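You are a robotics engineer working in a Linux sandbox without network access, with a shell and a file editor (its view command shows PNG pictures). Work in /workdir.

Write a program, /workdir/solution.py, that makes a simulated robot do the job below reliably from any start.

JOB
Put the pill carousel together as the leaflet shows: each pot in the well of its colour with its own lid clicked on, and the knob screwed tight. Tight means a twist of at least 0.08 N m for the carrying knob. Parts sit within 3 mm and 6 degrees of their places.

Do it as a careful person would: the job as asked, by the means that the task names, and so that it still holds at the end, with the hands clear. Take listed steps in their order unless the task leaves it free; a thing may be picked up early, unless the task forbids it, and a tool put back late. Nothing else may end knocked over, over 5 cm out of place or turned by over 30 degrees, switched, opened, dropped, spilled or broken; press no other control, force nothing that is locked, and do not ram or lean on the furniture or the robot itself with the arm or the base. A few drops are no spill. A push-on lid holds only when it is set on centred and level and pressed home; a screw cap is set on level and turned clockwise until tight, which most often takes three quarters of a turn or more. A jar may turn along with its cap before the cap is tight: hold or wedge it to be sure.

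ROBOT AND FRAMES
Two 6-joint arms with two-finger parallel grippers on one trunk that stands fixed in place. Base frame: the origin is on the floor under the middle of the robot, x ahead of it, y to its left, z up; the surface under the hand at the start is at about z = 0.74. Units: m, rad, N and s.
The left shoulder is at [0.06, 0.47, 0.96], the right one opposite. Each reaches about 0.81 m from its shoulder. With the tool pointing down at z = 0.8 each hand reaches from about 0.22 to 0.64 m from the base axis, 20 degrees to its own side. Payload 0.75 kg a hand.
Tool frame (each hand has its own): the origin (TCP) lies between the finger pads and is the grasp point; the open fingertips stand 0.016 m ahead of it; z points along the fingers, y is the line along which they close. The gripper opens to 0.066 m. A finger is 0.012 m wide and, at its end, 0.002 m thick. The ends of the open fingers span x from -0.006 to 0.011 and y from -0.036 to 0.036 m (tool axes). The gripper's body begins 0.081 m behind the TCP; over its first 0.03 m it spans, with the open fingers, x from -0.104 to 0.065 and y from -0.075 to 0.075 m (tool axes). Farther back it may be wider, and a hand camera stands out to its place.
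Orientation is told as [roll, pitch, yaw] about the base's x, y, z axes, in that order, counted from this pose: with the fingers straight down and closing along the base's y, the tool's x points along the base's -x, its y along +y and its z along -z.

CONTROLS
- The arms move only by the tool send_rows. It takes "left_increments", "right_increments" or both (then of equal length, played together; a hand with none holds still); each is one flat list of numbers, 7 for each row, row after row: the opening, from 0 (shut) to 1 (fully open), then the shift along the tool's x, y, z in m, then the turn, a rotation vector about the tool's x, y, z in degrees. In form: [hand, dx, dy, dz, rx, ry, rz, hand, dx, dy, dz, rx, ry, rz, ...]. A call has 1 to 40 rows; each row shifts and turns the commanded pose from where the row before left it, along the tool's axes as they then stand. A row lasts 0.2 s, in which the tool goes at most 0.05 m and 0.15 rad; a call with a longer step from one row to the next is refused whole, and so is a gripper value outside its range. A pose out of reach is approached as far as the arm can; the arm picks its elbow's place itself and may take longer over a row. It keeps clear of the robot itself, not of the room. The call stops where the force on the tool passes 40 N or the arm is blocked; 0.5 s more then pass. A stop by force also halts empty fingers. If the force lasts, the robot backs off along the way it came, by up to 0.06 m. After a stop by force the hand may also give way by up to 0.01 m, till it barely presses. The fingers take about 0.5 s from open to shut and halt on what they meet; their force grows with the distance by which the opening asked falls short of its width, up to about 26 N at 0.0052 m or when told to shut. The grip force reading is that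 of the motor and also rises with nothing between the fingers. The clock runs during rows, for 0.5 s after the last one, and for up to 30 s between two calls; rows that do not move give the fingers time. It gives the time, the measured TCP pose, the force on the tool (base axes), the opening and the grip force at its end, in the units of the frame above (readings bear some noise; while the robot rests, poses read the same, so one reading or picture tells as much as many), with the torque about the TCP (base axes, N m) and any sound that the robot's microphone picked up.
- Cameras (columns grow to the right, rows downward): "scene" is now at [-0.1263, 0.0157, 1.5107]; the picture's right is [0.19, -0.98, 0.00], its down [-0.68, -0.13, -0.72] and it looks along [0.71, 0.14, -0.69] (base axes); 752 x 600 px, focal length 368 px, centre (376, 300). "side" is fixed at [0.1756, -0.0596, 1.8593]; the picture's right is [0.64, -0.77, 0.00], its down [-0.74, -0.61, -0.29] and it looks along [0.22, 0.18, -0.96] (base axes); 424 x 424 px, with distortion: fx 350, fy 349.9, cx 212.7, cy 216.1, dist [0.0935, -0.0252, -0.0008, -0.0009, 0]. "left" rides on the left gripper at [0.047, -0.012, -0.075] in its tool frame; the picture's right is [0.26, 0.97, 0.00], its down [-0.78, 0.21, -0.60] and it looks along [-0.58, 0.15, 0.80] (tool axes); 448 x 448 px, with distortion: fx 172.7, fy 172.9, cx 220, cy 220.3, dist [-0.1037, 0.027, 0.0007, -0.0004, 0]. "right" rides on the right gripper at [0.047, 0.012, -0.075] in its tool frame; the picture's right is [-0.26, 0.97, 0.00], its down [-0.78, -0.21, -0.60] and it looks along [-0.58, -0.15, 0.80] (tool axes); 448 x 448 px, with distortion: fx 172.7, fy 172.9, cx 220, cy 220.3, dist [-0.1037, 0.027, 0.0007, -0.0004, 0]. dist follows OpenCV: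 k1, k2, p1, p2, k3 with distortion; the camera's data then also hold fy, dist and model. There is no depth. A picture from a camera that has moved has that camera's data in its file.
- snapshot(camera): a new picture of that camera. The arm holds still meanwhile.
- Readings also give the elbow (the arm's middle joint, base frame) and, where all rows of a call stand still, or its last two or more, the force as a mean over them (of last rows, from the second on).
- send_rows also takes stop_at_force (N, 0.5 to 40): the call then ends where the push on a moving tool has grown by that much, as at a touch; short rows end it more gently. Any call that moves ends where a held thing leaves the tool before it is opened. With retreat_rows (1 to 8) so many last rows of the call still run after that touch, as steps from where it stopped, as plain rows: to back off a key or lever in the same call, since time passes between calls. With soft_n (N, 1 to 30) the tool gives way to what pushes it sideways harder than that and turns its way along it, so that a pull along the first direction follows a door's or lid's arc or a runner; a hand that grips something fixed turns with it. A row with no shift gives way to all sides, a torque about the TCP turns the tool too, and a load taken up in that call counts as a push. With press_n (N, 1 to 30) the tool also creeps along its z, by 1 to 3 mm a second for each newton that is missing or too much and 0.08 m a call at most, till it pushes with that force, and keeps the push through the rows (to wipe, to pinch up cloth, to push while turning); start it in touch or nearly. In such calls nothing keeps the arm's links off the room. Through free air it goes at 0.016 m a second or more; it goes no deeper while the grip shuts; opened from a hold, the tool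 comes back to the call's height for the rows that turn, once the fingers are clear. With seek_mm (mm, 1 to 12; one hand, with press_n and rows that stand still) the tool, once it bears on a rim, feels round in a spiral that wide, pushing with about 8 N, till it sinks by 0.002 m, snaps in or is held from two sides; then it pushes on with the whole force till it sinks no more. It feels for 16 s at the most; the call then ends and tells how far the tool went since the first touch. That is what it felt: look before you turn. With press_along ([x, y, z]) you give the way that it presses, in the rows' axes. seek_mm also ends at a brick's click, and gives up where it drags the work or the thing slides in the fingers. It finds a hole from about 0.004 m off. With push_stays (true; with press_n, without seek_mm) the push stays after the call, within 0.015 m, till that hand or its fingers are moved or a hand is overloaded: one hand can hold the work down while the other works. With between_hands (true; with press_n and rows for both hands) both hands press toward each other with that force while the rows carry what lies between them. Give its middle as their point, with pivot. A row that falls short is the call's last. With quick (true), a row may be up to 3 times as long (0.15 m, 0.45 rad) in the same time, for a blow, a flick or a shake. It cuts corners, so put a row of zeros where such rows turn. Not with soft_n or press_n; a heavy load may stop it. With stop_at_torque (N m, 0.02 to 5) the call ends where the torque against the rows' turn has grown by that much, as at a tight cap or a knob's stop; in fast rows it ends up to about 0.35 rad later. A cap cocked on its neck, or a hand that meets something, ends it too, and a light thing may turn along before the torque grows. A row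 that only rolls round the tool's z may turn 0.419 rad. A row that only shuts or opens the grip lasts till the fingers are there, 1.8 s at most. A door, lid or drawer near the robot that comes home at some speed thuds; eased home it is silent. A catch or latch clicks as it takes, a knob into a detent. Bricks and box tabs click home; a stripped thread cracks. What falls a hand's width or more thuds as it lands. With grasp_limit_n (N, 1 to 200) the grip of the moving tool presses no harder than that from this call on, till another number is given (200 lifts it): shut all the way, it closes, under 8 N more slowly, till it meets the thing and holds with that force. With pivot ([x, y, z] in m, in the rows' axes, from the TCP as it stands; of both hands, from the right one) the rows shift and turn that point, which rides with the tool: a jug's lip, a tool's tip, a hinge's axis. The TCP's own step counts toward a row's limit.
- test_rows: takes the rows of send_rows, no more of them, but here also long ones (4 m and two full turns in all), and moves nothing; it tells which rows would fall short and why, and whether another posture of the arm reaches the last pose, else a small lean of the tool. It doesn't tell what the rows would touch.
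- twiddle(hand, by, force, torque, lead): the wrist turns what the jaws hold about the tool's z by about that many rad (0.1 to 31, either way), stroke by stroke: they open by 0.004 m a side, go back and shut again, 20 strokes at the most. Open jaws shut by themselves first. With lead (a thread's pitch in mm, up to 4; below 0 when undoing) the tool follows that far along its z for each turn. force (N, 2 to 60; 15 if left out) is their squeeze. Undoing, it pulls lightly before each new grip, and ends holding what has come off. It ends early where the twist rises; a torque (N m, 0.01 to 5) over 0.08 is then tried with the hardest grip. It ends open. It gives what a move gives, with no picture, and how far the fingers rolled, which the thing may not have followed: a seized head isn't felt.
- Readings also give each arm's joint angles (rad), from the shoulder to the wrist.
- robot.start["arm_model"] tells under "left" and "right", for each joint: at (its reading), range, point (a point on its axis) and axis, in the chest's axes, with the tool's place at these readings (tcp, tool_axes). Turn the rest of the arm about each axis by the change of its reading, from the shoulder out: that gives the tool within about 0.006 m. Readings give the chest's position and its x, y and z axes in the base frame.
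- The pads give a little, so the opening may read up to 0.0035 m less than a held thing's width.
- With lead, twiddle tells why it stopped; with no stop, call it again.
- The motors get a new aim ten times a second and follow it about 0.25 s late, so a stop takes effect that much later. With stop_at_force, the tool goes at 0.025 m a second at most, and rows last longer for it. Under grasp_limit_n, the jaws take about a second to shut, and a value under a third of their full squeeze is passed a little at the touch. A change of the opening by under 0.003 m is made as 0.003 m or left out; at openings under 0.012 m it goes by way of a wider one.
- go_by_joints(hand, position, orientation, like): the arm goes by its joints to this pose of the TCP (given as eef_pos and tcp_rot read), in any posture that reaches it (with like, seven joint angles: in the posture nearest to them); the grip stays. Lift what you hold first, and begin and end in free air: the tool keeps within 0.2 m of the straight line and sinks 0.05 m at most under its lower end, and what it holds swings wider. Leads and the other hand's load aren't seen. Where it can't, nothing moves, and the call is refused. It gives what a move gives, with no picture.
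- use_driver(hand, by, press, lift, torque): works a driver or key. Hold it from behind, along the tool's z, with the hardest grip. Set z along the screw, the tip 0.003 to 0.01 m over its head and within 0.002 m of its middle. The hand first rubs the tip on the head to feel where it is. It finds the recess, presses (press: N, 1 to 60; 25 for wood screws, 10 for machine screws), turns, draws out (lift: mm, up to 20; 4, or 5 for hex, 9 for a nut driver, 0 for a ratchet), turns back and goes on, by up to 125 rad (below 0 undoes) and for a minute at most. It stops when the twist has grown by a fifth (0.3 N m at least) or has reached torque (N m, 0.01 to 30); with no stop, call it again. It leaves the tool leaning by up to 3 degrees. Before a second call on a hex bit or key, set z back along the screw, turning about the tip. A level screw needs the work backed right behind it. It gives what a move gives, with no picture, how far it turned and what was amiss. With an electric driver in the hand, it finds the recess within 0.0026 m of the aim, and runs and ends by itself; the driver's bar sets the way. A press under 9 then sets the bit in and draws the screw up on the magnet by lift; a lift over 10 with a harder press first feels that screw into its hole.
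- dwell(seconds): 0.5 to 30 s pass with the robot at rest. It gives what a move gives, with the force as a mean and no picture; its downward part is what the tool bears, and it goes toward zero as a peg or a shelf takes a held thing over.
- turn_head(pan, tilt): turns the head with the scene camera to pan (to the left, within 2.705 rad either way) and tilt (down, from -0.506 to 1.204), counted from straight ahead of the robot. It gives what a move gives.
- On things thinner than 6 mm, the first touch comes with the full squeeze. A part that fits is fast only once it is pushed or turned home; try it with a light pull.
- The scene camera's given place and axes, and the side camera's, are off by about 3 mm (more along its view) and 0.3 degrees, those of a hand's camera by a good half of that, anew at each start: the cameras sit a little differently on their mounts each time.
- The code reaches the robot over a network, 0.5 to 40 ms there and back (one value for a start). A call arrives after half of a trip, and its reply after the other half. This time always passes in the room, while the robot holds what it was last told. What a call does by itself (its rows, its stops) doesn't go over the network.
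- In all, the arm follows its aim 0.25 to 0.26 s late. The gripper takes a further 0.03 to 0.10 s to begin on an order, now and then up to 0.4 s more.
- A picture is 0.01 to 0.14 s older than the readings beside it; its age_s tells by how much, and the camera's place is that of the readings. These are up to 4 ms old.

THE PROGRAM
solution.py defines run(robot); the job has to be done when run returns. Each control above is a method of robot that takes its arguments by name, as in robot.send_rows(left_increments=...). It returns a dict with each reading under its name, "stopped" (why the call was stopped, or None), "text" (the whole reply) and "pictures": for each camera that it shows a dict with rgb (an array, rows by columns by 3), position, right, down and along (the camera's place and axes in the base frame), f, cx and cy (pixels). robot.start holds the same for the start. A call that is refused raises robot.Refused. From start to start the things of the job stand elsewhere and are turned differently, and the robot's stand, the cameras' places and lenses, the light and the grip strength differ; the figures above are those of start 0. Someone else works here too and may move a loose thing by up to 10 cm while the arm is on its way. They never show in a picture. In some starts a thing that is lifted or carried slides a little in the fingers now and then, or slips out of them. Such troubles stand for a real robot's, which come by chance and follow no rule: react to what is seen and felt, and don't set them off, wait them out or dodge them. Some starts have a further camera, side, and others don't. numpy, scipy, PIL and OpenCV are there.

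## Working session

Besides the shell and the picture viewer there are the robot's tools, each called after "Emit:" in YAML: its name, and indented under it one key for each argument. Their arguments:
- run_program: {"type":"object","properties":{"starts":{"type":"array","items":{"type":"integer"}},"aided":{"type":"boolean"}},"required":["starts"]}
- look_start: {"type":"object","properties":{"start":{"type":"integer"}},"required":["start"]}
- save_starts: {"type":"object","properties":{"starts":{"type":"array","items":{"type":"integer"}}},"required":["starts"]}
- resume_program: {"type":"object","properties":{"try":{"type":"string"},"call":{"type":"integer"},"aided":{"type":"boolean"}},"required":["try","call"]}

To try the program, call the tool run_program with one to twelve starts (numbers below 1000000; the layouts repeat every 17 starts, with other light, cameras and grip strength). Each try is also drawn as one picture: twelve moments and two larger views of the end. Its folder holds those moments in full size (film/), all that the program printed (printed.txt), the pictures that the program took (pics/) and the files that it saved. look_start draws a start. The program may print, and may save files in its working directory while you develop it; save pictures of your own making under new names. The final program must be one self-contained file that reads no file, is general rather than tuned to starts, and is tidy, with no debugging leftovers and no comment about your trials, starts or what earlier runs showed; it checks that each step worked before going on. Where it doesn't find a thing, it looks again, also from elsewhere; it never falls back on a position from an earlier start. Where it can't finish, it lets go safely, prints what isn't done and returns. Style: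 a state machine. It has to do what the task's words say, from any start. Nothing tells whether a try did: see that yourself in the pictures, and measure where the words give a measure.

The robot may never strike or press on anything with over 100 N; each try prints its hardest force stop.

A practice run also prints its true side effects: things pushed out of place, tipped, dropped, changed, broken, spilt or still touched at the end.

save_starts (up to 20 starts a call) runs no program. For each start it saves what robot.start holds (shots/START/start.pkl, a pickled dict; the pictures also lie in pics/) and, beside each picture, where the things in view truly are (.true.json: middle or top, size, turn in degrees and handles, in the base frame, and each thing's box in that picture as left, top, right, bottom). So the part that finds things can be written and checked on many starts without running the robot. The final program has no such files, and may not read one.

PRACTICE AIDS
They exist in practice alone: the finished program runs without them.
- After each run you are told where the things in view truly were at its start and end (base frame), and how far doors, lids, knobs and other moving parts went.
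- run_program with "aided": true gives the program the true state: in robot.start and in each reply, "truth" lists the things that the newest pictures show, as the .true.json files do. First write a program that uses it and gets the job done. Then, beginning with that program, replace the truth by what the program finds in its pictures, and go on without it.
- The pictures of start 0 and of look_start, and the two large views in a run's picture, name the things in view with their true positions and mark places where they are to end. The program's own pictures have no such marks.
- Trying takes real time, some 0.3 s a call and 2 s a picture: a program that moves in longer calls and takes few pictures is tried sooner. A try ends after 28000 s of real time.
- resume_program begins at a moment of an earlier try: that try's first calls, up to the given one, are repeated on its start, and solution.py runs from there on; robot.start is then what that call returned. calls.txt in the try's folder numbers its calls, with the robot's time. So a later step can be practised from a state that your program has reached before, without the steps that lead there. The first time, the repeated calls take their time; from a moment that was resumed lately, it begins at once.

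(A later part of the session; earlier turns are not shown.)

```bash
cd /workdir && cat src/b_parts.py src/h_bench.py && sed -n 1,140p src/i_hands.py
```

```text
# ---------------------------------------------------------------- the kit

TABLE = 0.74
Tube = namedtuple("Tube", "paint r z0 z1 bore x y", defaults=(0.0, 0.0, 0.0))
Part = namedtuple("Part", "paint r height grip_r grip_z")  # grip_z: how high above its base the fingertips stay

COLOURS = ("green", "yellow", "orange", "red", "pink", "purple", "blue")  # the leaflet's order, anticlockwise
WELL_STEP = 2 * np.pi / len(COLOURS)
WELL_CIRCLE, WELL_RIM, PLATE, LID_SEAT = 0.067, 0.0128, 0.0045, 0.0262
FOOT_RIM, HUB, BORE, SPINDLE, SPINDLE_TIP, PITCH = 0.0117, 0.015, 0.0046, 0.004, 0.131, 0.00125
THREAD = Tube("gleam", SPINDLE, 0.12, 0.132)  # the spindle's bright end

PARTS = {  # in the leaflet's order
    "foot": Part("steel", 0.08, 0.016, SPINDLE, 0.075),
    "ring": Part("black", 0.0275, 0.008, 0.0275, 0.001),
    "turntable": Part("white", 0.098, 0.028, HUB, 0.01),
    **{c + " pot": Part(c, 0.021, 0.0333, 0.0208, 0.018) for c in COLOURS},
    **{c + " lid": Part(c, 0.0245, 0.0115, 0.0245, 0.0035) for c in COLOURS},
    "long column": Part("steel", 0.0129, 0.04, 0.0129, 0.022),
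    "dish": Part("white", 0.029, 0.014, 0.029, 0.003),
    "short column": Part("steel", 0.0099, 0.012, 0.0099, 0.0028),
    "knob": Part("teal", 0.0173, 0.0165, 0.0173, 0.003),
}
WELL = Part("white", 0.0255, WELL_RIM - PLATE, 0.0255, 0.003)  # an empty well, as a handle on the turntable
STACK = ("foot", "ring", "turntable", "long column", "dish", "short column", "knob")


def well(colour):
    """A well's middle on the turntable's plate."""
    return WELL_CIRCLE * heading(WELL_STEP * COLOURS.index(colour)) + PLATE * UP


def seat(name):
    """Where a part's base belongs, in the frame of the foot turned along with the turntable."""
    if name in STACK:
        return sum(PARTS[under].height for under in STACK[:STACK.index(name)]) * UP
    return seat("turntable") + well(PARTS[name].paint) + name.endswith("lid") * LID_SEAT * UP


def shape(name, loose=True):
    """A part as tubes along z, standing on its origin. Walls that mirror their surroundings have no paint to go by."""
    paint, r, height = PARTS[name][:3]
    hole = [Tube("hole", BORE, height, height + 1e-4)] if loose and name in STACK[1:-1] else []
    if name == "foot":
        return [Tube(paint, r, 0, FOOT_RIM), Tube("mirror", SPINDLE, FOOT_RIM, THREAD.z0),
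                Tube(paint, SPINDLE, THREAD.z0, SPINDLE_TIP)]
    if name == "ring":
        return [Tube("mirror", r, 0, height - 0.001), Tube(paint, r, height - 0.001, height), *hole]
    if name == "turntable":
        rims = [Tube(c, 0.0255, PLATE, WELL_RIM, 0.0219, *well(c)[:2]) for c in COLOURS]
        return [Tube(paint, r, 0, PLATE), Tube(paint, HUB, PLATE, height), *rims, *hole]
    return [Tube(paint, r, 0, height), *hole]


def moved(tubes, by):
    return [t._replace(x=t.x + by[0], y=t.y + by[1], z0=t.z0 + by[2], z1=t.z1 + by[2]) for t in tubes]


def placed(tubes, T):
    """Tubes set upright at the pose T."""
    spots = apply(T, [(t.x, t.y, 0) for t in tubes])
    return [t._replace(x=x, y=y, z0=t.z0 + T[2, 3], z1=t.z1 + T[2, 3]) for t, (x, y, _) in zip(tubes, spots)]


# ---------------------------------------------------------------- what is on the table, and the ways to reach it

LEANS = np.arange(-2, 11) / 10
TWISTS = np.arange(-1.5, 1.55, 0.15)
Stance = namedtuple("Stance", "cost arm yaw lean")


def best(stances):
    return min(filter(None, stances), key=lambda s: s.cost, default=None)


def wide(part):
    """The gap with which the fingers come down round a part."""
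    return min(OPEN, 2 * part.grip_r + 0.018)


def narrow(part):
    """The gap with which they leave it among its neighbours."""
    return min(OPEN, 2 * part.grip_r + 0.005)


class Layout:
    """The loose parts' poses, the parts fitted so far, and planning among them."""

    def __init__(self, arms):
        self.arms = arms
        self.at, self.fitted, self.fixtures, self.table = {}, ["foot"], [], None
        self.shunned = []  # tool poses at which a grip has failed
        self.drags = 0

    @property
    def centre(self):
        return self.at["foot"][:3, 3]

    def carousel(self, but=None):
        return [t for name in self.fitted if name != but for t in moved(shape(name, loose=False), seat(name))]

    def spindle(self):
        """The free length of the spindle, as a handle on the foot."""
        top = max(seat(name)[2] + PARTS[name].height for name in self.fitted)
        return Part("steel", SPINDLE, SPINDLE_TIP, SPINDLE, max(PARTS["foot"].grip_z, top + 0.003))

    def tubes(self, but=()):
        return [t for name, T in self.at.items() if name not in but
                for t in placed(self.carousel() if name == "foot" else shape(name), T)]

    def obstacles(self, but=()):
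        return posts(self.tubes(but) + self.fixtures + [PLATFORM])

    def stance(self, arm, part, spot, lean, obstacles, yaw=None, gap=None):
        """The best way for an arm to hold a part at spot with this lean, if there is one."""
        ahead, hand, found = bearing(spot - SHOULDER[arm.side]), hand_points(gap or wide(part)), None
        for twist in sorted(TWISTS, key=abs) if yaw is None else [wrapped(yaw - ahead)]:
            cost = 0.5 * twist ** 2 + 2 * (lean - 0.2) ** 2
            if found and found.cost < cost:
                break
            T = hold(part, spot, ahead + twist, lean)
            if not arm.reaches(T) or any(length(difference(T, bad) * (15, 15, 15, 1, 1, 1)) < 0.22 for bad in self.shunned):
                continue
            q = joint_angles(arm.side, T)
            points = arm_points(arm.side, q, hand)
            room = min(clearance(points, obstacles), points[2 * len(FINGER_POINTS):, 2].min() - TABLE)
            if room > 0.0015:
                cost += (0.004 / room) ** 2 + (0.15 / q[4]) ** 2 + (0.4 / (q[2] - BEND)) ** 4
                found = best([found, Stance(cost, arm, ahead + twist, lean)])
        return found

    def to_pick(self, arm, name, lean):
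        return self.stance(arm, PARTS[name], self.at[name][:3, 3], lean, self.obstacles(but=[name]))

    def at_well(self, arm, part, offset, lean, angle=0.0):
        """The stance at a place on the turntable, facing the spindle, were it turned on by angle."""
        T = swung(self.at["foot"], self.centre, angle)
        others = [t for t in placed(self.carousel(), T) if length((t.x, t.y) - apply(T, offset)[:2]) > 0.001]
        obstacles = posts(others + self.tubes(but=["foot"]) + self.fixtures + [PLATFORM])
        spot = apply(T, offset)
        stance = self.stance(arm, part, spot, lean, obstacles, bearing(self.centre - spot), narrow(part))
        if stance and arm.reaches(hold(part, spot + 0.045 * UP, stance.yaw, lean)):
            return stance

    def facing(self, arm, name):
        """By how much the turntable has to turn to have this part's well toward the arm."""
        return wrapped(bearing(SHOULDER[arm.side] - self.centre) - bearing(self.at["foot"][:3, :3] @ seat(name)))

    def to_fit(self, arm, name, lean):
        """The stance for fitting a part, if need be after the turntable is turned."""
        if name not in STACK:
            return self.at_well(arm, PARTS[name], seat(name), lean, self.facing(arm, name))
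        if name != "knob" or lean == 0:
            return self.stance(arm, PARTS[name], self.centre + (SPINDLE_TIP + 0.015) * UP, lean, self.obstacles(but=[name]))

    def wanted_turn(self, arm, name, lean):
        """By how much the turntable must turn before this pot or lid can be fitted."""
        now, ideal = self.at_well(arm, PARTS[name], seat(name), lean), self.to_fit(arm, name, lean)
        if now and now.cost < ideal.cost + 0.4:
            return 0.0
        ahead = self.facing(arm, name) + 0.3  # leaves room to turn on to the next well in the same grip
        then = self.at_well(arm, PARTS[name], seat(name), lean, ahead)
        return wrapped(ahead if then and then.cost < ideal.cost + 0.3 else ahead - 0.3)

    def to_swing(self, arm, part, offset, lean, angle):
        """The stance from which an arm can take what stands at a well through this angle."""
        stances = list(itertools.takewhile(bool, (self.at_well(arm, part, offset, lean, k * angle) for k in (0, 1, 0.5))))
        if len(stances) == 3:
            T = hold(part, apply(self.at["foot"], offset), stances[0].yaw, lean)
            if all(arm.reaches(swung(T, self.centre, k * angle)) for k in np.linspace(0, 1, 14)):
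                return stances[0]._replace(cost=sum(s.cost for s in stances))

    def to_dial(self, angle):
        """The way to turn the turntable by angle or by most of it: the stance, what is gripped, where, and how far."""
        for share in np.arange(1, 0.1, -0.15):
            ways = {}
            for colour, arm, lean in itertools.product(COLOURS, self.arms, LEANS):
                top = next((name for name in (colour + " lid", colour + " pot") if name in self.fitted), None)
                part, offset = PARTS[top] if top else WELL, seat(top or colour + " pot")
                stance = self.to_swing(arm, part, offset, lean, share * angle)
                if stance and stance.cost < 12:
                    ways[stance.cost] = stance, part, offset, share * angle
            if ways:
                return ways[min(ways)]
        raise Setback("no hand can turn the turntable")

    def to_retake(self, name):
        """The stance for gripping a lid or the knob where it sits."""
        if name == "knob":
            return best(self.stance(arm, PARTS[name], self.centre + seat(name), 0, self.obstacles(but=["foot"]))
                        for arm in self.arms)
        return best(self.at_well(arm, PARTS[name], seat(name), lean) for arm, lean in itertools.product(self.arms, LEANS))

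    def to_drag(self, spot):
        obstacles = self.obstacles(but=["foot"])
        return best(self.stance(arm, self.spindle(), spot, lean, obstacles)
                    and self.stance(arm, self.spindle(), self.centre, lean, obstacles)
                    for arm, lean in itertools.product(self.arms, LEANS))

    def direct(self, name):
        """The best stance for picking a part up so that it can be fitted in the same grip."""
        ways = []
        for arm, lean in itertools.product(self.arms, LEANS):
            pick = self.to_pick(arm, name, lean)
            put = pick and self.to_fit(arm, name, lean)
            ways.append(put and pick._replace(cost=pick.cost + put.cost))
        return best(ways)

    def handy(self, name, spot, site):
        """Whether a part at spot can still be picked up with the pots and lids on a carousel that stands at site."""
        later = [other for other in self.at if list(PARTS).index(other) > list(PARTS).index(name)]
        built = STACK[:STACK.index(name)] if name in STACK else STACK[:3]
        tubes = [t for under in built for t in moved(shape(under), site + seat(under))]
        if name not in STACK[:3]:
            tubes.append(Tube("", 0.093, 0, TABLE + seat("red lid")[2] + PARTS["red lid"].height, 0, *site[:2]))
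        obstacles = posts(tubes + self.tubes(but=self.at.keys() - later) + self.fixtures + [PLATFORM])
        stances = (self.stance(arm, PARTS[name], spot, lean, obstacles) for lean in LEANS for arm in self.arms)
        return any(stance and stance.cost < 3 for stance in stances)

    def to_park(self, arm, name, lean, site=None, anywhere=False):
        """A free spot on the table where this arm can set a part down, and the stance there.

        Unless anywhere will do, the part can be fitted from there at once, or when the foot has been brought to site."""
        part, was = PARTS[name], self.at.pop(name, None)
        obstacles = self.obstacles()
        track = np.linspace(self.centre, self.centre if site is None else site, 6)
        taken = np.vstack([obstacles, posts(Tube("", 0.11, 0, 0, 0, x, y) for x, y, _ in track)])
        margin = int((part.r + 0.025) / CELL)
        inside = cv2.erode(np.uint8(self.table), np.ones((2 * margin + 1,) * 2, np.uint8), borderValue=0) > 0
        spots = GRID[::3, ::3][inside[::3, ::3]]
        room = (length(spots[:, None, :2] - taken[:, :2]) - taken[:, 2]).min(1) - part.r
        out = length((spots - SHOULDER[arm.side])[:, :2])
        cost = (0.012 / np.maximum(room, 1e-3)) ** 2 + 3 * length(spots - self.centre) + 10 * np.maximum(out - 0.58, 0)
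        found, trials = None, 0
        for k in [k for k in np.argsort(cost) if room[k] > 0.012 and out[k] < 0.75][:400]:
            self.at[name], stance = pose(p=spots[k]), self.stance(arm, part, spots[k], lean, obstacles)
            if not stance or stance.cost > 3 or trials > 40:
                continue
            trials += 1
            if anywhere or (self.direct(name) if site is None else self.handy(name, spots[k], site)):
                found = spots[k], stance
                break
        self.at.pop(name, None)
        if was is not None:
            self.at[name] = was
        return found

    def to_shift(self, name, site=None):
        """The stance for picking a part up in order to park it."""
        picks = filter(None, (self.to_pick(arm, name, lean) for arm in self.arms for lean in LEANS))
        return next((s for s in sorted(picks, key=lambda s: s.cost) if self.to_park(s.arm, name, s.lean, site)), None)

    def foot_place(self):
        """Where the foot should stand so that both arms can work at it, and the parts that are in its way."""
        spots = np.vstack([self.centre, GRID[::2, ::2][self.table[::2, ::2]]])
        ways = spots - self.centre
        ease = 0.008 * (length(ways) == 0)
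        left, right = (length((spots - SHOULDER[side])[:, :2]) - ease for side in SHOULDER)
        fixed = posts(self.fixtures + [PLATFORM])
        room = (length(spots[:, None, :2] - fixed[:, :2]) - fixed[:, 2]).min(1) + ease
        fine = (left < 0.562) & (right < 0.72) & (room > 0.14) & (spots[:, 0] + ease > GRID[self.table][:, 0].min() + 0.11)
        if not fine.any():
            raise Setback("there is no place for the foot that both arms reach")
        cost = np.where(fine, 4 * length(ways) + 20 * np.maximum(right - 0.68, 0), np.inf)
        cost += (0.3 + 0.5 * self.drags + 40 * np.maximum(left - 0.555, 0)) * (ease == 0)
        blocks, sweep = {}, max(PARTS[name].r for name in self.fitted)
        for name in self.at.keys() - {"foot"}:
            p, r = self.at[name][:3, 3], PARTS[name].r + 0.008
            along = np.clip(ways @ (p - self.centre) / (length(ways) ** 2 + 1e-12), 0, 1)
            blocks[name] = (along > 0) & (length(self.centre + along[:, None] * ways - p) < sweep + r)
            if name not in STACK[:3] and "turntable" not in self.fitted:
                blocks[name] |= length(spots - p) + ease / 2 < PARTS["turntable"].r + r
            cost += blocks[name] * (3 if name == "turntable" else 1)
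        k = 0 if fine[0] and "turntable" in self.fitted else cost.argmin()
        return spots[k], [name for name in PARTS if name in blocks and blocks[name][k]]
# ---------------------------------------------------------------- what a hand can do

ROLL = 2.75  # how far the wrist rolls either way
TIGHT = 0.25  # N m: the twist asked for, with a margin for the wrist's own friction
PROBES = 1e-3 * np.array([(0, 0), (-1.5, 0), (-0.5, 2.2), (-0.5, -2.2), (1.5, 0), (-3.5, 0), (-1, 4), (-1, -4)])
PARK = (0.24, -0.5, 1.03)
SURVEY_POSES = ((0.54, 0.35, 0.92, 0.45, 0), (0.44, 0.5, 0.92, 0.1, 0.8), (0.42, 0.7, 0.92, 0, -0.7),
                (0.56, 0.85, 0.93, 0.35, -0.4), (0.52, 1.05, 0.93, 0, 0.3))
SEARCH_POSES = ((0.56, 0.2, 0.95, 0.4), (0.6, 0.55, 0.95, 0.45), (0.6, 0.85, 0.95, 0.45), (0.42, 0.95, 0.95, 0.1),
                (0.32, 0.45, 0.95, 0.1), (0.32, -0.2, 0.95, 0.1))


class Bench(Layout):
    """One hand works at a time, while the other is parked."""

    def __init__(self, robot):
        super().__init__([Arm(robot, side) for side in SHOULDER])
        self.robot, self.hand = robot, None
        self.held = self.in_hand = self.lean = self.knob = self.gaze = self.measured_by = None
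        self.head_error, self.mirages, self.tightness = np.eye(4), [], 0.0

    # -- getting about

    def cross(self, arm, goal):
        """Up, across as low as is safe, and down."""
        obstacles, points, start = self.obstacles(), hand_points(max(arm.gap, arm.opening)), arm.T
        if self.held and arm is self.hand:
            rim = PARTS[self.held].r * heading(np.arange(0, 2 * np.pi, 0.008 / PARTS[self.held].r))
            points = np.vstack([points, apply(self.in_hand, np.vstack([rim, rim * 0.7, rim * 0.35]))])
        for z in np.arange(min(start[2, 3], goal[2, 3]), 1.1, 0.01):
            A, B = raised(arm, start, z), raised(arm, goal, z)
            a, b = joint_angles(arm.side, A), joint_angles(arm.side, B)
            way = (arm_points(arm.side, q, points) for q in np.linspace(a, b, 3 + int(abs(b - a).max() / 0.03)))
            if all(p[:, 2].min() > TABLE + 0.044 and clearance(p, obstacles) > 0.014 for p in way):
                break
        arm.follow(arm.line(start, A, 0.025) + arm.arc(A, B) + arm.line(B, goal, 0.025))

    def park(self, arm):
        T = around(arm.side, *PARK)
        if length(arm.T[:3, 3] - T[:3, 3]) > 0.05:
            self.cross(arm, T)

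    def travel(self, arm, goal):
        for other in self.arms:
            if other is not arm:
                self.park(other)
        if arm is not self.hand:
            arm.regain()  # a call that is cut short changes the command of the resting arm too
        self.hand = arm
        self.cross(arm, goal)

    # -- looking

    def head_view(self, pan=0.0, tilt=0.9):
        if self.gaze != (pan, tilt):
            self.robot.turn_head(pan=pan, tilt=tilt)
            self.gaze = pan, tilt
        view = View(self.robot.snapshot(camera="scene")["pictures"]["scene"])
        view.T = self.head_error @ view.T
        return view.balance()

    def missing(self):
        return [name for name in PARTS if name not in self.at and name not in self.fitted[1:] and name != self.held]

    def doubt(self, name):
        """Forget where a part is, and look for it elsewhere first."""
        self.mirages = self.mirages[-2:] + [self.at.pop(name)[:3, 3]]

    def search(self, view, within=np.inf):
        """Add the missing parts that a picture shows."""
        allowed = self.table & view.sees(GRID) & (length(GRID - view.eye) < within)
        for spot in self.mirages:
            allowed &= length(GRID - spot) > 0.015
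        self.at.update(find_parts(view, self.missing(), allowed, self.tubes()))

    def find_carousel(self, view, others=(), **leeways):
        """Match the carousel to a picture; if that goes badly, try the turntable at other angles."""
        fits = []
        for angle in sorted(np.arange(-7, 7) * WELL_STEP / 2, key=abs) if "turntable" in self.fitted else [0]:
            fits.append(fit(view, swung(self.at["foot"], self.centre, angle), self.carousel(), others,
                            spin=0.1 if "turntable" in self.fitted else 1e-4, **leeways))
            if fits[-1].quality > 0.6:
                break
        return max(fits, key=lambda found: found.quality)

    def from_afar(self, view):
        found = self.find_carousel(view, slide=0.02, rise=1e-5, search=50)
        say("carousel from the head %.2f" % found.quality, difference(self.at["foot"], found.T) * 1e3)
        return found

    def survey(self):
        """Find the carousel and all loose parts anew, from the head."""
        for arm in self.arms:
            self.park(arm)
        view, before, self.measured_by = self.head_view(), self.at, None
        if len(self.fitted) > 1:
            found = self.from_afar(view)
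            self.at = {"foot": found.T if found.quality > 0.45 else before["foot"]}
        else:
            self.at = {}
        if self.table is None:
            table, bare = table_top(view)
            self.table, self.at = table, find_parts(view, list(PARTS), table)
            self.fixtures = fixtures(table, bare, self.tubes())
        self.search(view)
        for name, T in before.items():  # a hand's measure is better than the head's, and the head does not see everywhere
            if name not in self.at or name not in self.fitted and length(self.at[name][:3, 3] - T[:3, 3]) < 0.01:
                self.at[name] = T
            say("  new place", name, difference(T, self.at[name]) * 1e3) if self.at[name] is not T else None
        for pan, tilt in ((0.3, 1.0), (-0.3, 0.8)):
            if self.missing():
                self.search(self.head_view(pan, tilt))
        return view

    def glance(self):
        """Make sure from the head that nobody has moved the carousel."""
        found = self.from_afar(self.head_view())
        if found.quality > 0.55 and length(found.T[:3, 3] - self.centre) > 0.02:
            self.at["foot"] = found.T
            raise Moved("the foot has moved")

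    def search_by_hand(self):
        """Look over the table with the hands' cameras for what the head cannot see."""
        for arm, where in itertools.product(self.arms, SEARCH_POSES):
            if self.missing():
                self.travel(arm, around(arm.side, *where))
                self.search(arm.look(), within=0.35)

    def measure_arms(self, head):
        shots, given = [], head.T
        for arm in self.arms:
            for where in SURVEY_POSES:
                self.travel(arm, around(arm.side, *where))
                shots.append((arm, arm.angles, arm.look()))
            views = [view for owner, _, view in shots if owner is arm]
            arm.cast = np.median([view.cast for view in views], 0)
            place_hand_camera(arm, views)
        calibrate(head, shots, self.at)
        self.head_error = head.T @ inverse(given) @ self.head_error
```

```bash
cd /workdir && python3 - <<'E'
import cv2,numpy as np
R='runs/031_start765005/pics/'
t=[cv2.resize(cv2.imread(R+n+'.png')[10:230,120:330],None,fx=2.5,fy=2.5,interpolation=cv2.INTER_CUBIC) for n in ('272_left','296_left','547_left','552_left','558_left','560_left')]
cv2.imwrite('/tmp/a.png',np.vstack([np.hstack(t[:3]),np.hstack(t[3:])]))
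E
cat runs/031_start765005/printed.txt; python3 t58.py
```

```text
Setback: the foot is not where it was
Setback: the pink pot is not where it was
Setback: the pink pot is not where it was
Setback: the pink pot is not where it was
Setback: the pink pot is not where it was
Setback: the foot is not where it was
Setback: the dish is not at its place
Setback: the dish is out of reach
Setback: the dish is out of reach
Setback: the dish is out of reach
Setback: the dish is out of reach
Setback: the dish is out of reach
Setback: the dish is out of reach
Setback: the dish is out of reach
Not done: dish, short column, knob
[ 0.2 -0.1]
272_left q 0.52 [649.7 192.2 734.8] 91
280_left q 0.61 [649.5 192.4 735.2] 88
288_left q 0.50 [649.4 191.8 735. ] 89
296_left q 0.53 [649.7 191.4 735.6] 89
304_left q 0.62 [649.  192.  735.9] 90
547_left q 0.42 [408.4 124.6 742.4] 307
552_left q 0.49 [408.3 124.8 740.4] 307
558_left q 0.53 [409.2 124.  742.5] 422
558_left dish q 0.77 [412.5 122.4 822.5] 32
560_left q 0.55 [410.1 124.1 741.8] 407
560_left dish q 0.80 [413.9 121.7 821. ] 35
```

View /tmp/a.png

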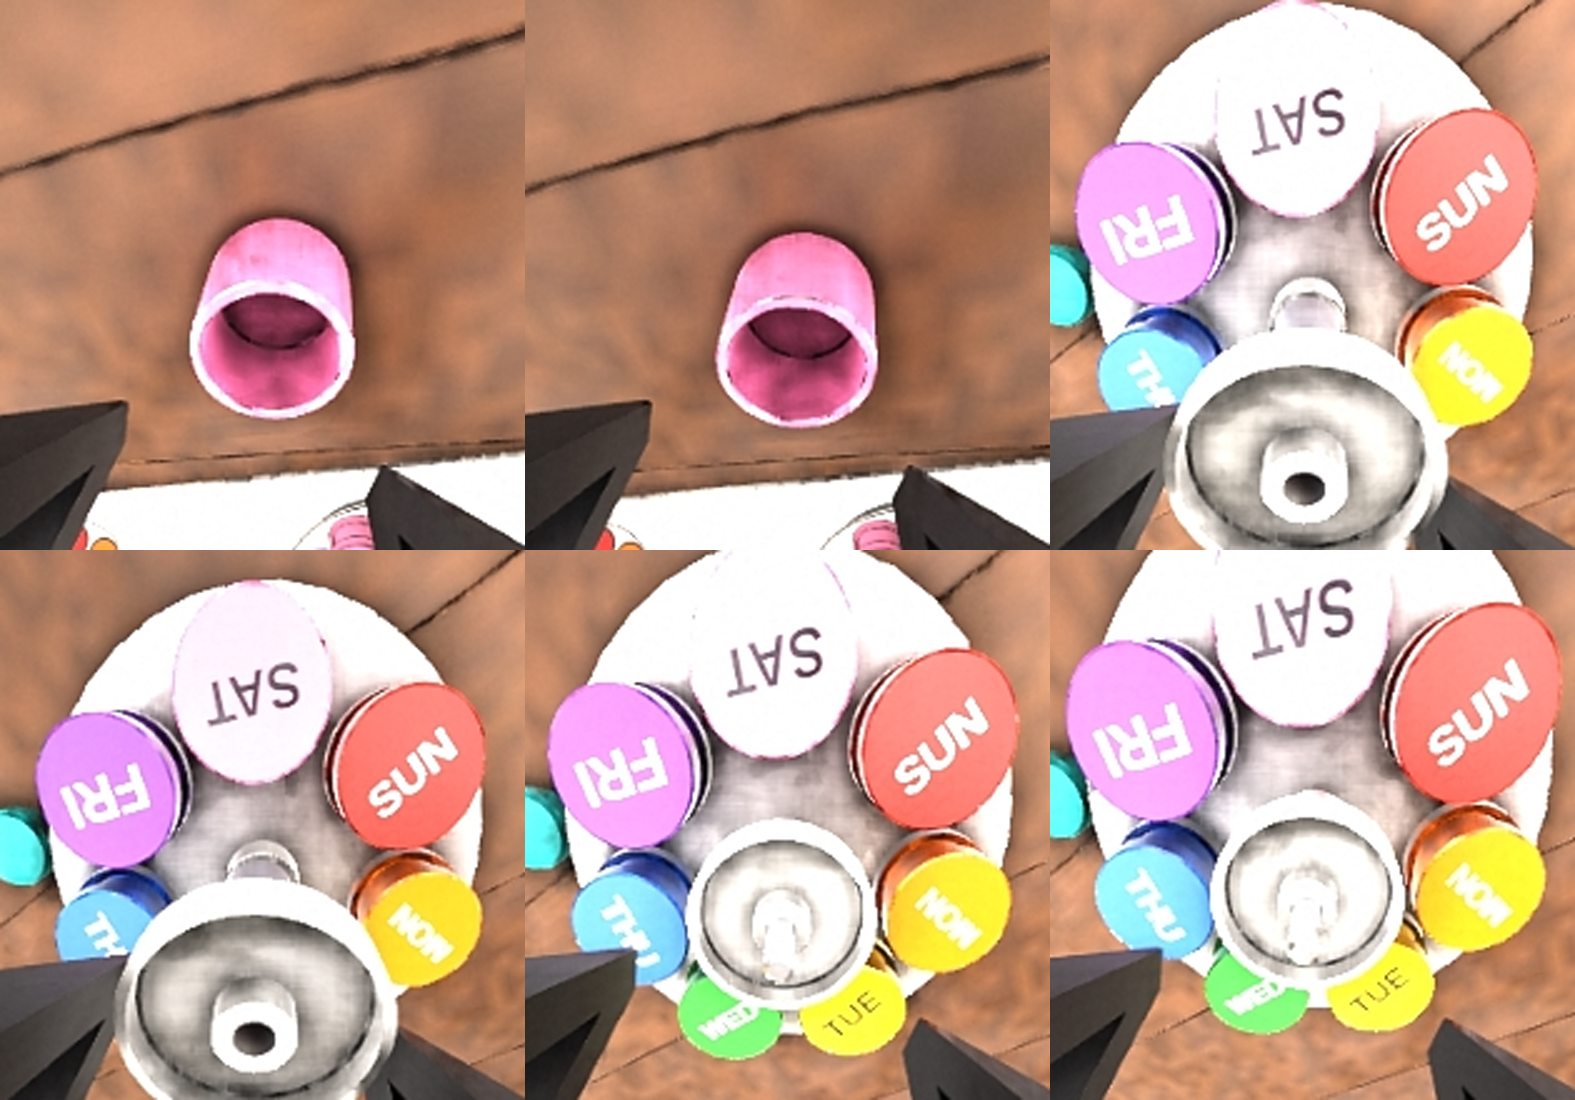

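```bash
cd /workdir && sed -n 140,411p src/i_hands.py
```

```text
    def bodies(self, but):
        """Everything else that may hide a part, as poses with tubes."""
        near = [(T, self.carousel() if name == "foot" else shape(name)) for name, T in self.at.items()
                if name != but and length(T[:3, 3] - self.hand.T[:3, 3]) < 0.25]
        return near + ([(self.hand.T @ self.in_hand, shape(self.held))] if self.held not in (None, but) else [])

    def locate(self, view, name):
        """Correct a part's place from a hand's picture."""
        leeways = dict(tilt=0.003, slide=0.02, rise=0.002 if PARTS[name].r > 0.015 else 0.0005, search=24)
        if name == "foot":
            found, self.measured_by = self.find_carousel(view, self.bodies(name), **leeways), self.hand
        else:
            guess = shifted(self.at[name], (TABLE - self.at[name][2, 3]) * UP)
            found = fit(view, guess, shape(name), self.bodies(name), spin=0.1 if name == "turntable" else 1e-4, **leeways)
        note("locate", name=name, guess=self.at[name], T=found.T, fitted=list(self.fitted), cam=view.T, others=[(T, [tuple(t) for t in ts]) for T, ts in self.bodies(name)], side=self.hand.side, gap=self.hand.gap)
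        say("locate", name, "q %.2f" % found.quality, difference(self.at[name], found.T) * 1e3, "z %.4f" % found.T[2, 3])
        if found.quality < 0.45 or abs(found.T[2, 3] - TABLE) > 0.006:
            if name != "foot":
                self.doubt(name)
            raise Setback(f"the {name} is not where it was")
        self.at[name] = pose(about_z(bearing(found.T[:2, 0])), np.r_[found.T[:2, 3], max(found.T[2, 3], TABLE - 0.0018)])
        if name == "foot" and not self.held and "turntable" not in self.fitted:
            tip = fit(view, pose(p=found.T[:3, 3]), [THREAD], slide=0.004, rise=1e-4, search=6)
            say("tip q %.2f" % tip.quality, (tip.T[:3, 3] - found.T[:3, 3]) @ about_z(bearing(self.centre - SHOULDER[self.hand.side])) * 1e3)
            if tip.quality > 0.55 and length(tip.T[:3, 3] - found.T[:3, 3]) < 0.005:
                self.hand.askew = tip.T[:3, 3] - found.T[:3, 3]

    def check_hold(self, view, first=False):
        """Measure how the held part sits in the fingers, and whether it has slid down in them."""
        arm, tubes = self.hand, shape(self.held)
        T = arm.T @ self.in_hand
        kept = fit(view, T, tubes, spin=0.05, slide=0.002 if first else 1e-5, rise=0.001 if first else 1e-5, search=6 * first)
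        slid = max((fit(view, shifted(T, -drop * UP), tubes, spin=0.05, slide=0.001, rise=0.005) for drop in (0.003, 0.008)),
                   key=lambda found: found.quality)
        note("hold", name=self.held, guess=T, T=kept.T, cam=view.T, tool=arm.T, side=arm.side, gap=arm.gap, first=first)
        say("in hand", self.held, "q %.2f" % kept.quality, difference(T, kept.T)[:3] * 1e3, "slid q %.2f" % slid.quality, difference(T, slid.T) * 1e3, truth_of(self.held))
        margin = -0.05 if length(kept.T[:3, 3] - T[:3, 3]) > 0.0035 else 0.2
        if slid.quality > max(0.55, kept.quality + margin):
            say("!! SLID")
            self.in_hand = inverse(arm.T) @ slid.T
        elif first and kept.quality > 0.45:
            self.in_hand = inverse(arm.T) @ kept.T

    def seated(self, view, name):
        """Whether the picture shows a part at its place on the carousel."""
        T, rest = self.at["foot"] @ pose(p=seat(name)), [(self.at["foot"], self.carousel(but=name))]
        found = fit(view, T, shape(name, loose=False), rest, tilt=0.02, slide=0.002, rise=0.003, search=6)
        say("seated", name, "q %.2f" % found.quality, difference(T, found.T) * 1e3, truth_of(name), truth_of("turntable"))
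        return found.quality > 0.5 and length(found.T[:3, 3] - T[:3, 3]) < 0.011

    def look_over(self, arm, name):
        """Take an empty hand over a part's place on the carousel, and measure the carousel from there."""
        spot = apply(self.at["foot"], seat(name) * (1, 1, 0) + (SPINDLE_TIP + 0.015) * UP)
        arm.opening = OPEN
        self.travel(arm, raised(arm, hold(PARTS[name], spot, bearing(spot - SHOULDER[arm.side]), 0.2), 0))
        view = arm.look()
        self.locate(view, "foot")
        return view

    # -- taking and leaving

    def grips(self, part):
        return -0.005 < self.hand.gap - 2 * part.grip_r < 0.003

    def close_on(self, stance, name, part, offset=(0, 0, 0), gap=None):
        """Grip a loose part, or a part of the carousel at an offset from the foot."""
        arm, rise = stance.arm, part.height - part.grip_z
        T = hold(part, apply(self.at[name], offset), stance.yaw, stance.lean)
        arm.opening = gap or wide(part)
        self.travel(arm, raised(arm, T, T[2, 3] + rise + 0.028))
        self.locate(arm.look(), name)
        T, planned = hold(part, apply(self.at[name], offset), stance.yaw, stance.lean), T
        if length(T[:3, 3] - planned[:3, 3]) > 0.012:
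            raise Moved(f"the {name} has moved")
        above = raised(arm, T, T[2, 3] + rise + 0.004)
        self.shunned.append(T)
        if arm.opening < 2 * part.grip_r + 0.014:
            arm.move(above)
            arm.settle(above, 0.0015)
            arm.move(T, 0.012)
        else:
            arm.follow(arm.line(arm.T, above, 0.015) + arm.line(above, T, 0.012))
        arm.settle(T, 0.0015)
        say("grasp miss", difference(arm.T, T) * 1e3)
        if length(arm.T[:3, 3] - T[:3, 3]) > 0.006:
            raise Setback(f"something keeps the hand from the {name}")
        arm.grip(0)
        if not self.grips(part):
            raise Setback(f"the fingers did not close on the {name}")
        self.shunned.pop()
        arm.snaps = 0

    def pick(self, stance, name):
        arm = stance.arm
        self.close_on(stance, name, PARTS[name])
        self.held, self.in_hand, self.lean = name, inverse(arm.T) @ self.at.pop(name), stance.lean
        self.in_hand[1, 3] = 0
        arm.move(raised(arm, arm.T, arm.T[2, 3] + 0.02))
        self.check_hold(arm.look(), first=True)

    def retake(self, stance, name):
        """Grip a lid or the knob that sits on the carousel, a little above its place."""
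        arm, part, offset = stance.arm, PARTS[name], seat(name) + (0.004 if name == "knob" else 0.002) * UP
        self.close_on(stance, "foot", part, offset, wide(part) if name == "knob" else narrow(part) + 0.002)
        self.held, self.in_hand, self.lean = name, inverse(arm.T) @ self.at["foot"] @ pose(p=offset), stance.lean

    def tool_for(self, spot, yaw):
        """The tool's pose that has the held part upright with its base at spot."""
        T = pose(p=spot) @ inverse(self.in_hand)
        return swung(T, spot, yaw - bearing(T[:2, 1]) + np.pi / 2)

    def base(self):
        """Where the held part's base is."""
        return (self.hand.T @ self.in_hand)[:3, 3]

    def let_go(self, gap, rise):
        self.hand.grip(gap)
        self.held = None
        self.hand.move(raised(self.hand, self.hand.T, self.hand.T[2, 3] + rise), 0.02)

    def set_down(self, spot, yaw):
        arm, name, T = self.hand, self.held, self.tool_for(spot, yaw)
        self.travel(arm, raised(arm, T, T[2, 3] + 0.02))
        self.check_hold(arm.look())
        arm.move(self.tool_for(spot + 0.0005 * UP, yaw), 0.012, free=False)
        self.at[name] = pose(about_z(bearing((arm.T @ self.in_hand)[:2, 0])), np.r_[self.base()[:2], TABLE])
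        self.let_go(wide(PARTS[name]), PARTS[name].height + 0.02)

    # -- the carousel

    def drag_foot(self, stance, spot):
        """The foot is too heavy to lift: pull it along by its spindle."""
        arm, way, spindle = stance.arm, spot - self.centre, self.spindle()
        self.close_on(stance, "foot", spindle, gap=0.04)
        self.drags += 1
        turned = bearing(spot - SHOULDER[arm.side]) - bearing(self.centre - SHOULDER[arm.side])
        arm.move(hold(spindle, spot, stance.yaw + turned, stance.lean), 0.008, push=5 * UP + 1.5 * way / length(way))
        arm.regain()
        self.at["foot"] = pose(about_z(turned) @ self.at["foot"][:3, :3], np.r_[apply(arm.T, (PAD, 0, TIP))[:2], TABLE])
        self.let_go(0.04, SPINDLE_TIP - spindle.grip_z + 0.02)
        self.locate(arm.look(), "foot")

    def swing(self, angle):
        """Take the turntable round by what the hand grips on it."""
        arm, shares = self.hand, eased(2 + int(abs(angle) / 0.09))
        arm.follow([joint_angles(arm.side, swung(arm.T, self.centre, share * angle)) for share in shares], free=False)
        self.at["foot"] = swung(self.at["foot"], self.centre, angle)

    def dial(self, stance, part, offset, angle):
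        self.close_on(stance, "foot", part, offset, narrow(part) + 0.002)
        self.swing(angle)
        self.let_go(narrow(part), 0.045)
        self.locate(stance.arm.look(), "foot")

    def sink(self, spot, yaw, depth):
        """From a little above spot go down past it by depth. How far below it the held part gets."""
        arm, T = self.hand, self.tool_for(spot - 0.0009 * heading(yaw), yaw)  # a sinking hand strays forward a little
        above = shifted(T, 0.004 * UP)
        arm.move(above, 0.012)
        arm.settle(above, 0.0007, height=0.0018)
        say("hover", (self.base() - spot) @ about_z(yaw) * 1e3)
        if length(arm.T[:3, 3] - above[:3, 3]) > 0.006:
            raise Setback(f"the {self.held} did not get to its place")
        arm.move(shifted(T, -depth * UP), 0.005, free=False)
        say("down", (self.base() - spot) @ about_z(yaw) * 1e3, arm.force)
        return spot[2] - self.base()[2]

    def thread_on(self):
        """Put the held part's hole over the spindle's tip; while it does not sink, try again a little aside."""
        arm = self.hand
        stance = self.to_fit(arm, self.held, self.lean)
        yaw = stance.yaw if stance else bearing(self.centre - SHOULDER[arm.side])
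        lever = 0.7 if "turntable" in self.fitted else 1  # the lids, which the picture then goes by, are nearer the tip
        depth, enough = (0.008, 0.0015) if self.held == "knob" else (0.0095, 0.003)
        for aside in PROBES @ about_z(yaw).T[:2]:
            self.travel(arm, self.tool_for(self.centre + (SPINDLE_TIP + 0.015) * UP, yaw))
            view = arm.look()
            self.check_hold(view)
            if self.held != "turntable":
                self.locate(view, "foot")
            tip = self.centre + SPINDLE_TIP * UP + lever * arm.askew
            if self.sink(tip + aside, yaw, depth) > enough:
                arm.askew = arm.askew + aside.any() * (self.base() - tip) * (1, 1, 0)
                return
        raise Setback(f"the {self.held} did not go on the spindle")

    def slide_down(self):
        """Lower a threaded-on part as far as the spindle leaves room for the hand."""
        arm, name, obstacles = self.hand, self.held, posts(placed(self.carousel(), self.at["foot"]))
        T, left = arm.T, self.base()[2] - self.centre[2] - seat(name)[2]
        while left > 0.001 and arm.reaches(shifted(T, -0.002 * UP)) and clearance(apply(T, BODY), obstacles) > 0.004:
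            T, left = shifted(T, -0.002 * UP), left - 0.002
        arm.move(T, 0.012, free=False)
        say("released above seat", self.base()[2] - self.centre[2] - seat(name)[2], difference(arm.T, T) * 1e3, arm.force)
        if name == "turntable":
            self.at["foot"] = pose(about_z(bearing((arm.T @ self.in_hand)[:2, 0])), self.centre)

    def set_in_well(self):
        """Put the held pot into its well, or the held lid over its pot's rim."""
        arm, name = self.hand, self.held
        spot = apply(self.at["foot"], seat(name))
        self.travel(arm, self.tool_for(spot + 0.042 * UP, bearing(self.centre - spot)))
        view = arm.look()
        self.check_hold(view)
        self.locate(view, "foot")
        spot = apply(self.at["foot"], seat(name))
        if not arm.reaches(self.tool_for(spot + 0.012 * UP, bearing(self.centre - spot))):
            raise Moved(f"the place for the {name} has turned away")
        if self.sink(spot + 0.008 * UP, bearing(self.centre - spot), 0.009) < 0.004:
            arm.seek()
            say("sought", (self.base() - spot) * 1e3, truth_of(self.held), truth_of("foot"))
        if self.base()[2] > spot[2] + 0.004:
            raise Setback(f"the {name} did not go in")

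    def press_lid(self):
        """Press the gripped lid ever harder. True once it has been heard to click."""
        for force in (11, 14, 18):
            if not self.hand.snaps:
                say("pressing", self.base() * 1e3)
                self.hand.press(force)
                say("pressed", force, self.hand.snaps, self.base() * 1e3, self.hand.force, self.hand.gap)
        self.hand.regain()
        return self.hand.snaps > 0

    def over_knob(self, xy):
        """The joint angles that have the fingers round the knob, with the hand's axis at xy."""
        yaw = bearing(self.centre - SHOULDER[self.hand.side])
        return joint_angles(self.hand.side, hold(PARTS["knob"], np.r_[xy[:2], self.knob[2] - 0.001], yaw, 0))

    def turn_knob(self):
        """Turn the knob clockwise as far as the wrist goes, warily when it is nearly home. True once it is tight.

        Bearing down on it makes its thread take, and holds the foot against the twist."""
        arm, wary = self.hand, 0  # how many small steps are to come
        q = self.over_knob(arm.T[:3, 3])
        for _ in range(30):
            if not self.grips(PARTS["knob"]) or arm.angles[5] > ROLL + (0.1 if wary else -0.1):
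                break
            start, free = arm.angles[5], 2 * np.pi * (self.knob[2] - self.centre[2] - seat("knob")[2] - 0.004) / PITCH
            try:
                if wary:
                    arm.roll(q, arm.aim[5] + 0.04, 0.03, weight=7)
                    if arm.twist > TIGHT:
                        say("tight", arm.twist, (self.knob - self.centre) * 1e3)
                        self.tightness = arm.twist
                        arm.regain()
                        return True
                else:
                    arm.roll(q, min(ROLL, start + max(free, 0.6)), 0.2 if free > 0.6 else 0.08, weight=4, stop_at_torque=0.2)
                wary = 3 if arm.twist > TIGHT / 2 else max(wary - 1, 0)
            except Stopped:
                wary = 3
            self.knob = self.knob - PITCH * (arm.angles[5] - start) / (2 * np.pi) * UP
            say("rolled %.2f" % arm.angles[5], "%.2f" % arm.twist, arm.gap, "free %.1f" % free, arm.force, truth_of("foot"))
        return False

    def regrip_knob(self):
        """Roll the open hand back, centre it on the knob by a picture, and grip again."""
        arm, q = self.hand, self.over_knob(self.hand.T[:3, 3])
        arm.grip(wide(PARTS["knob"]))
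        arm.roll(q, -ROLL, 0.4)
        arm.trim[1, :5] += 0.5 * (q - arm.q)[:5]
        found = fit(arm.look(), pose(p=self.knob), shape("knob"), rise=0.002, search=14)
        say("knob q %.2f" % found.quality, (found.T[:3, 3] - self.centre) * 1e3, truth_of("turntable"))
        off = found.T[:3, 3] - self.centre - seat("knob")
        if found.quality < 0.45 or length(off[:2]) > 0.011 or off[2] < -0.004:
            raise Setback("the knob is not seen on the spindle")
        self.knob = found.T[:3, 3]
        self.at["foot"] = pose(self.at["foot"][:3, :3], np.r_[self.knob[:2], self.centre[2]])
        arm.settle(tool_pose(arm.side, np.r_[self.over_knob(self.knob)[:5], arm.q[5]]), 0.001, height=0.0025)
        arm.grip(0)
```

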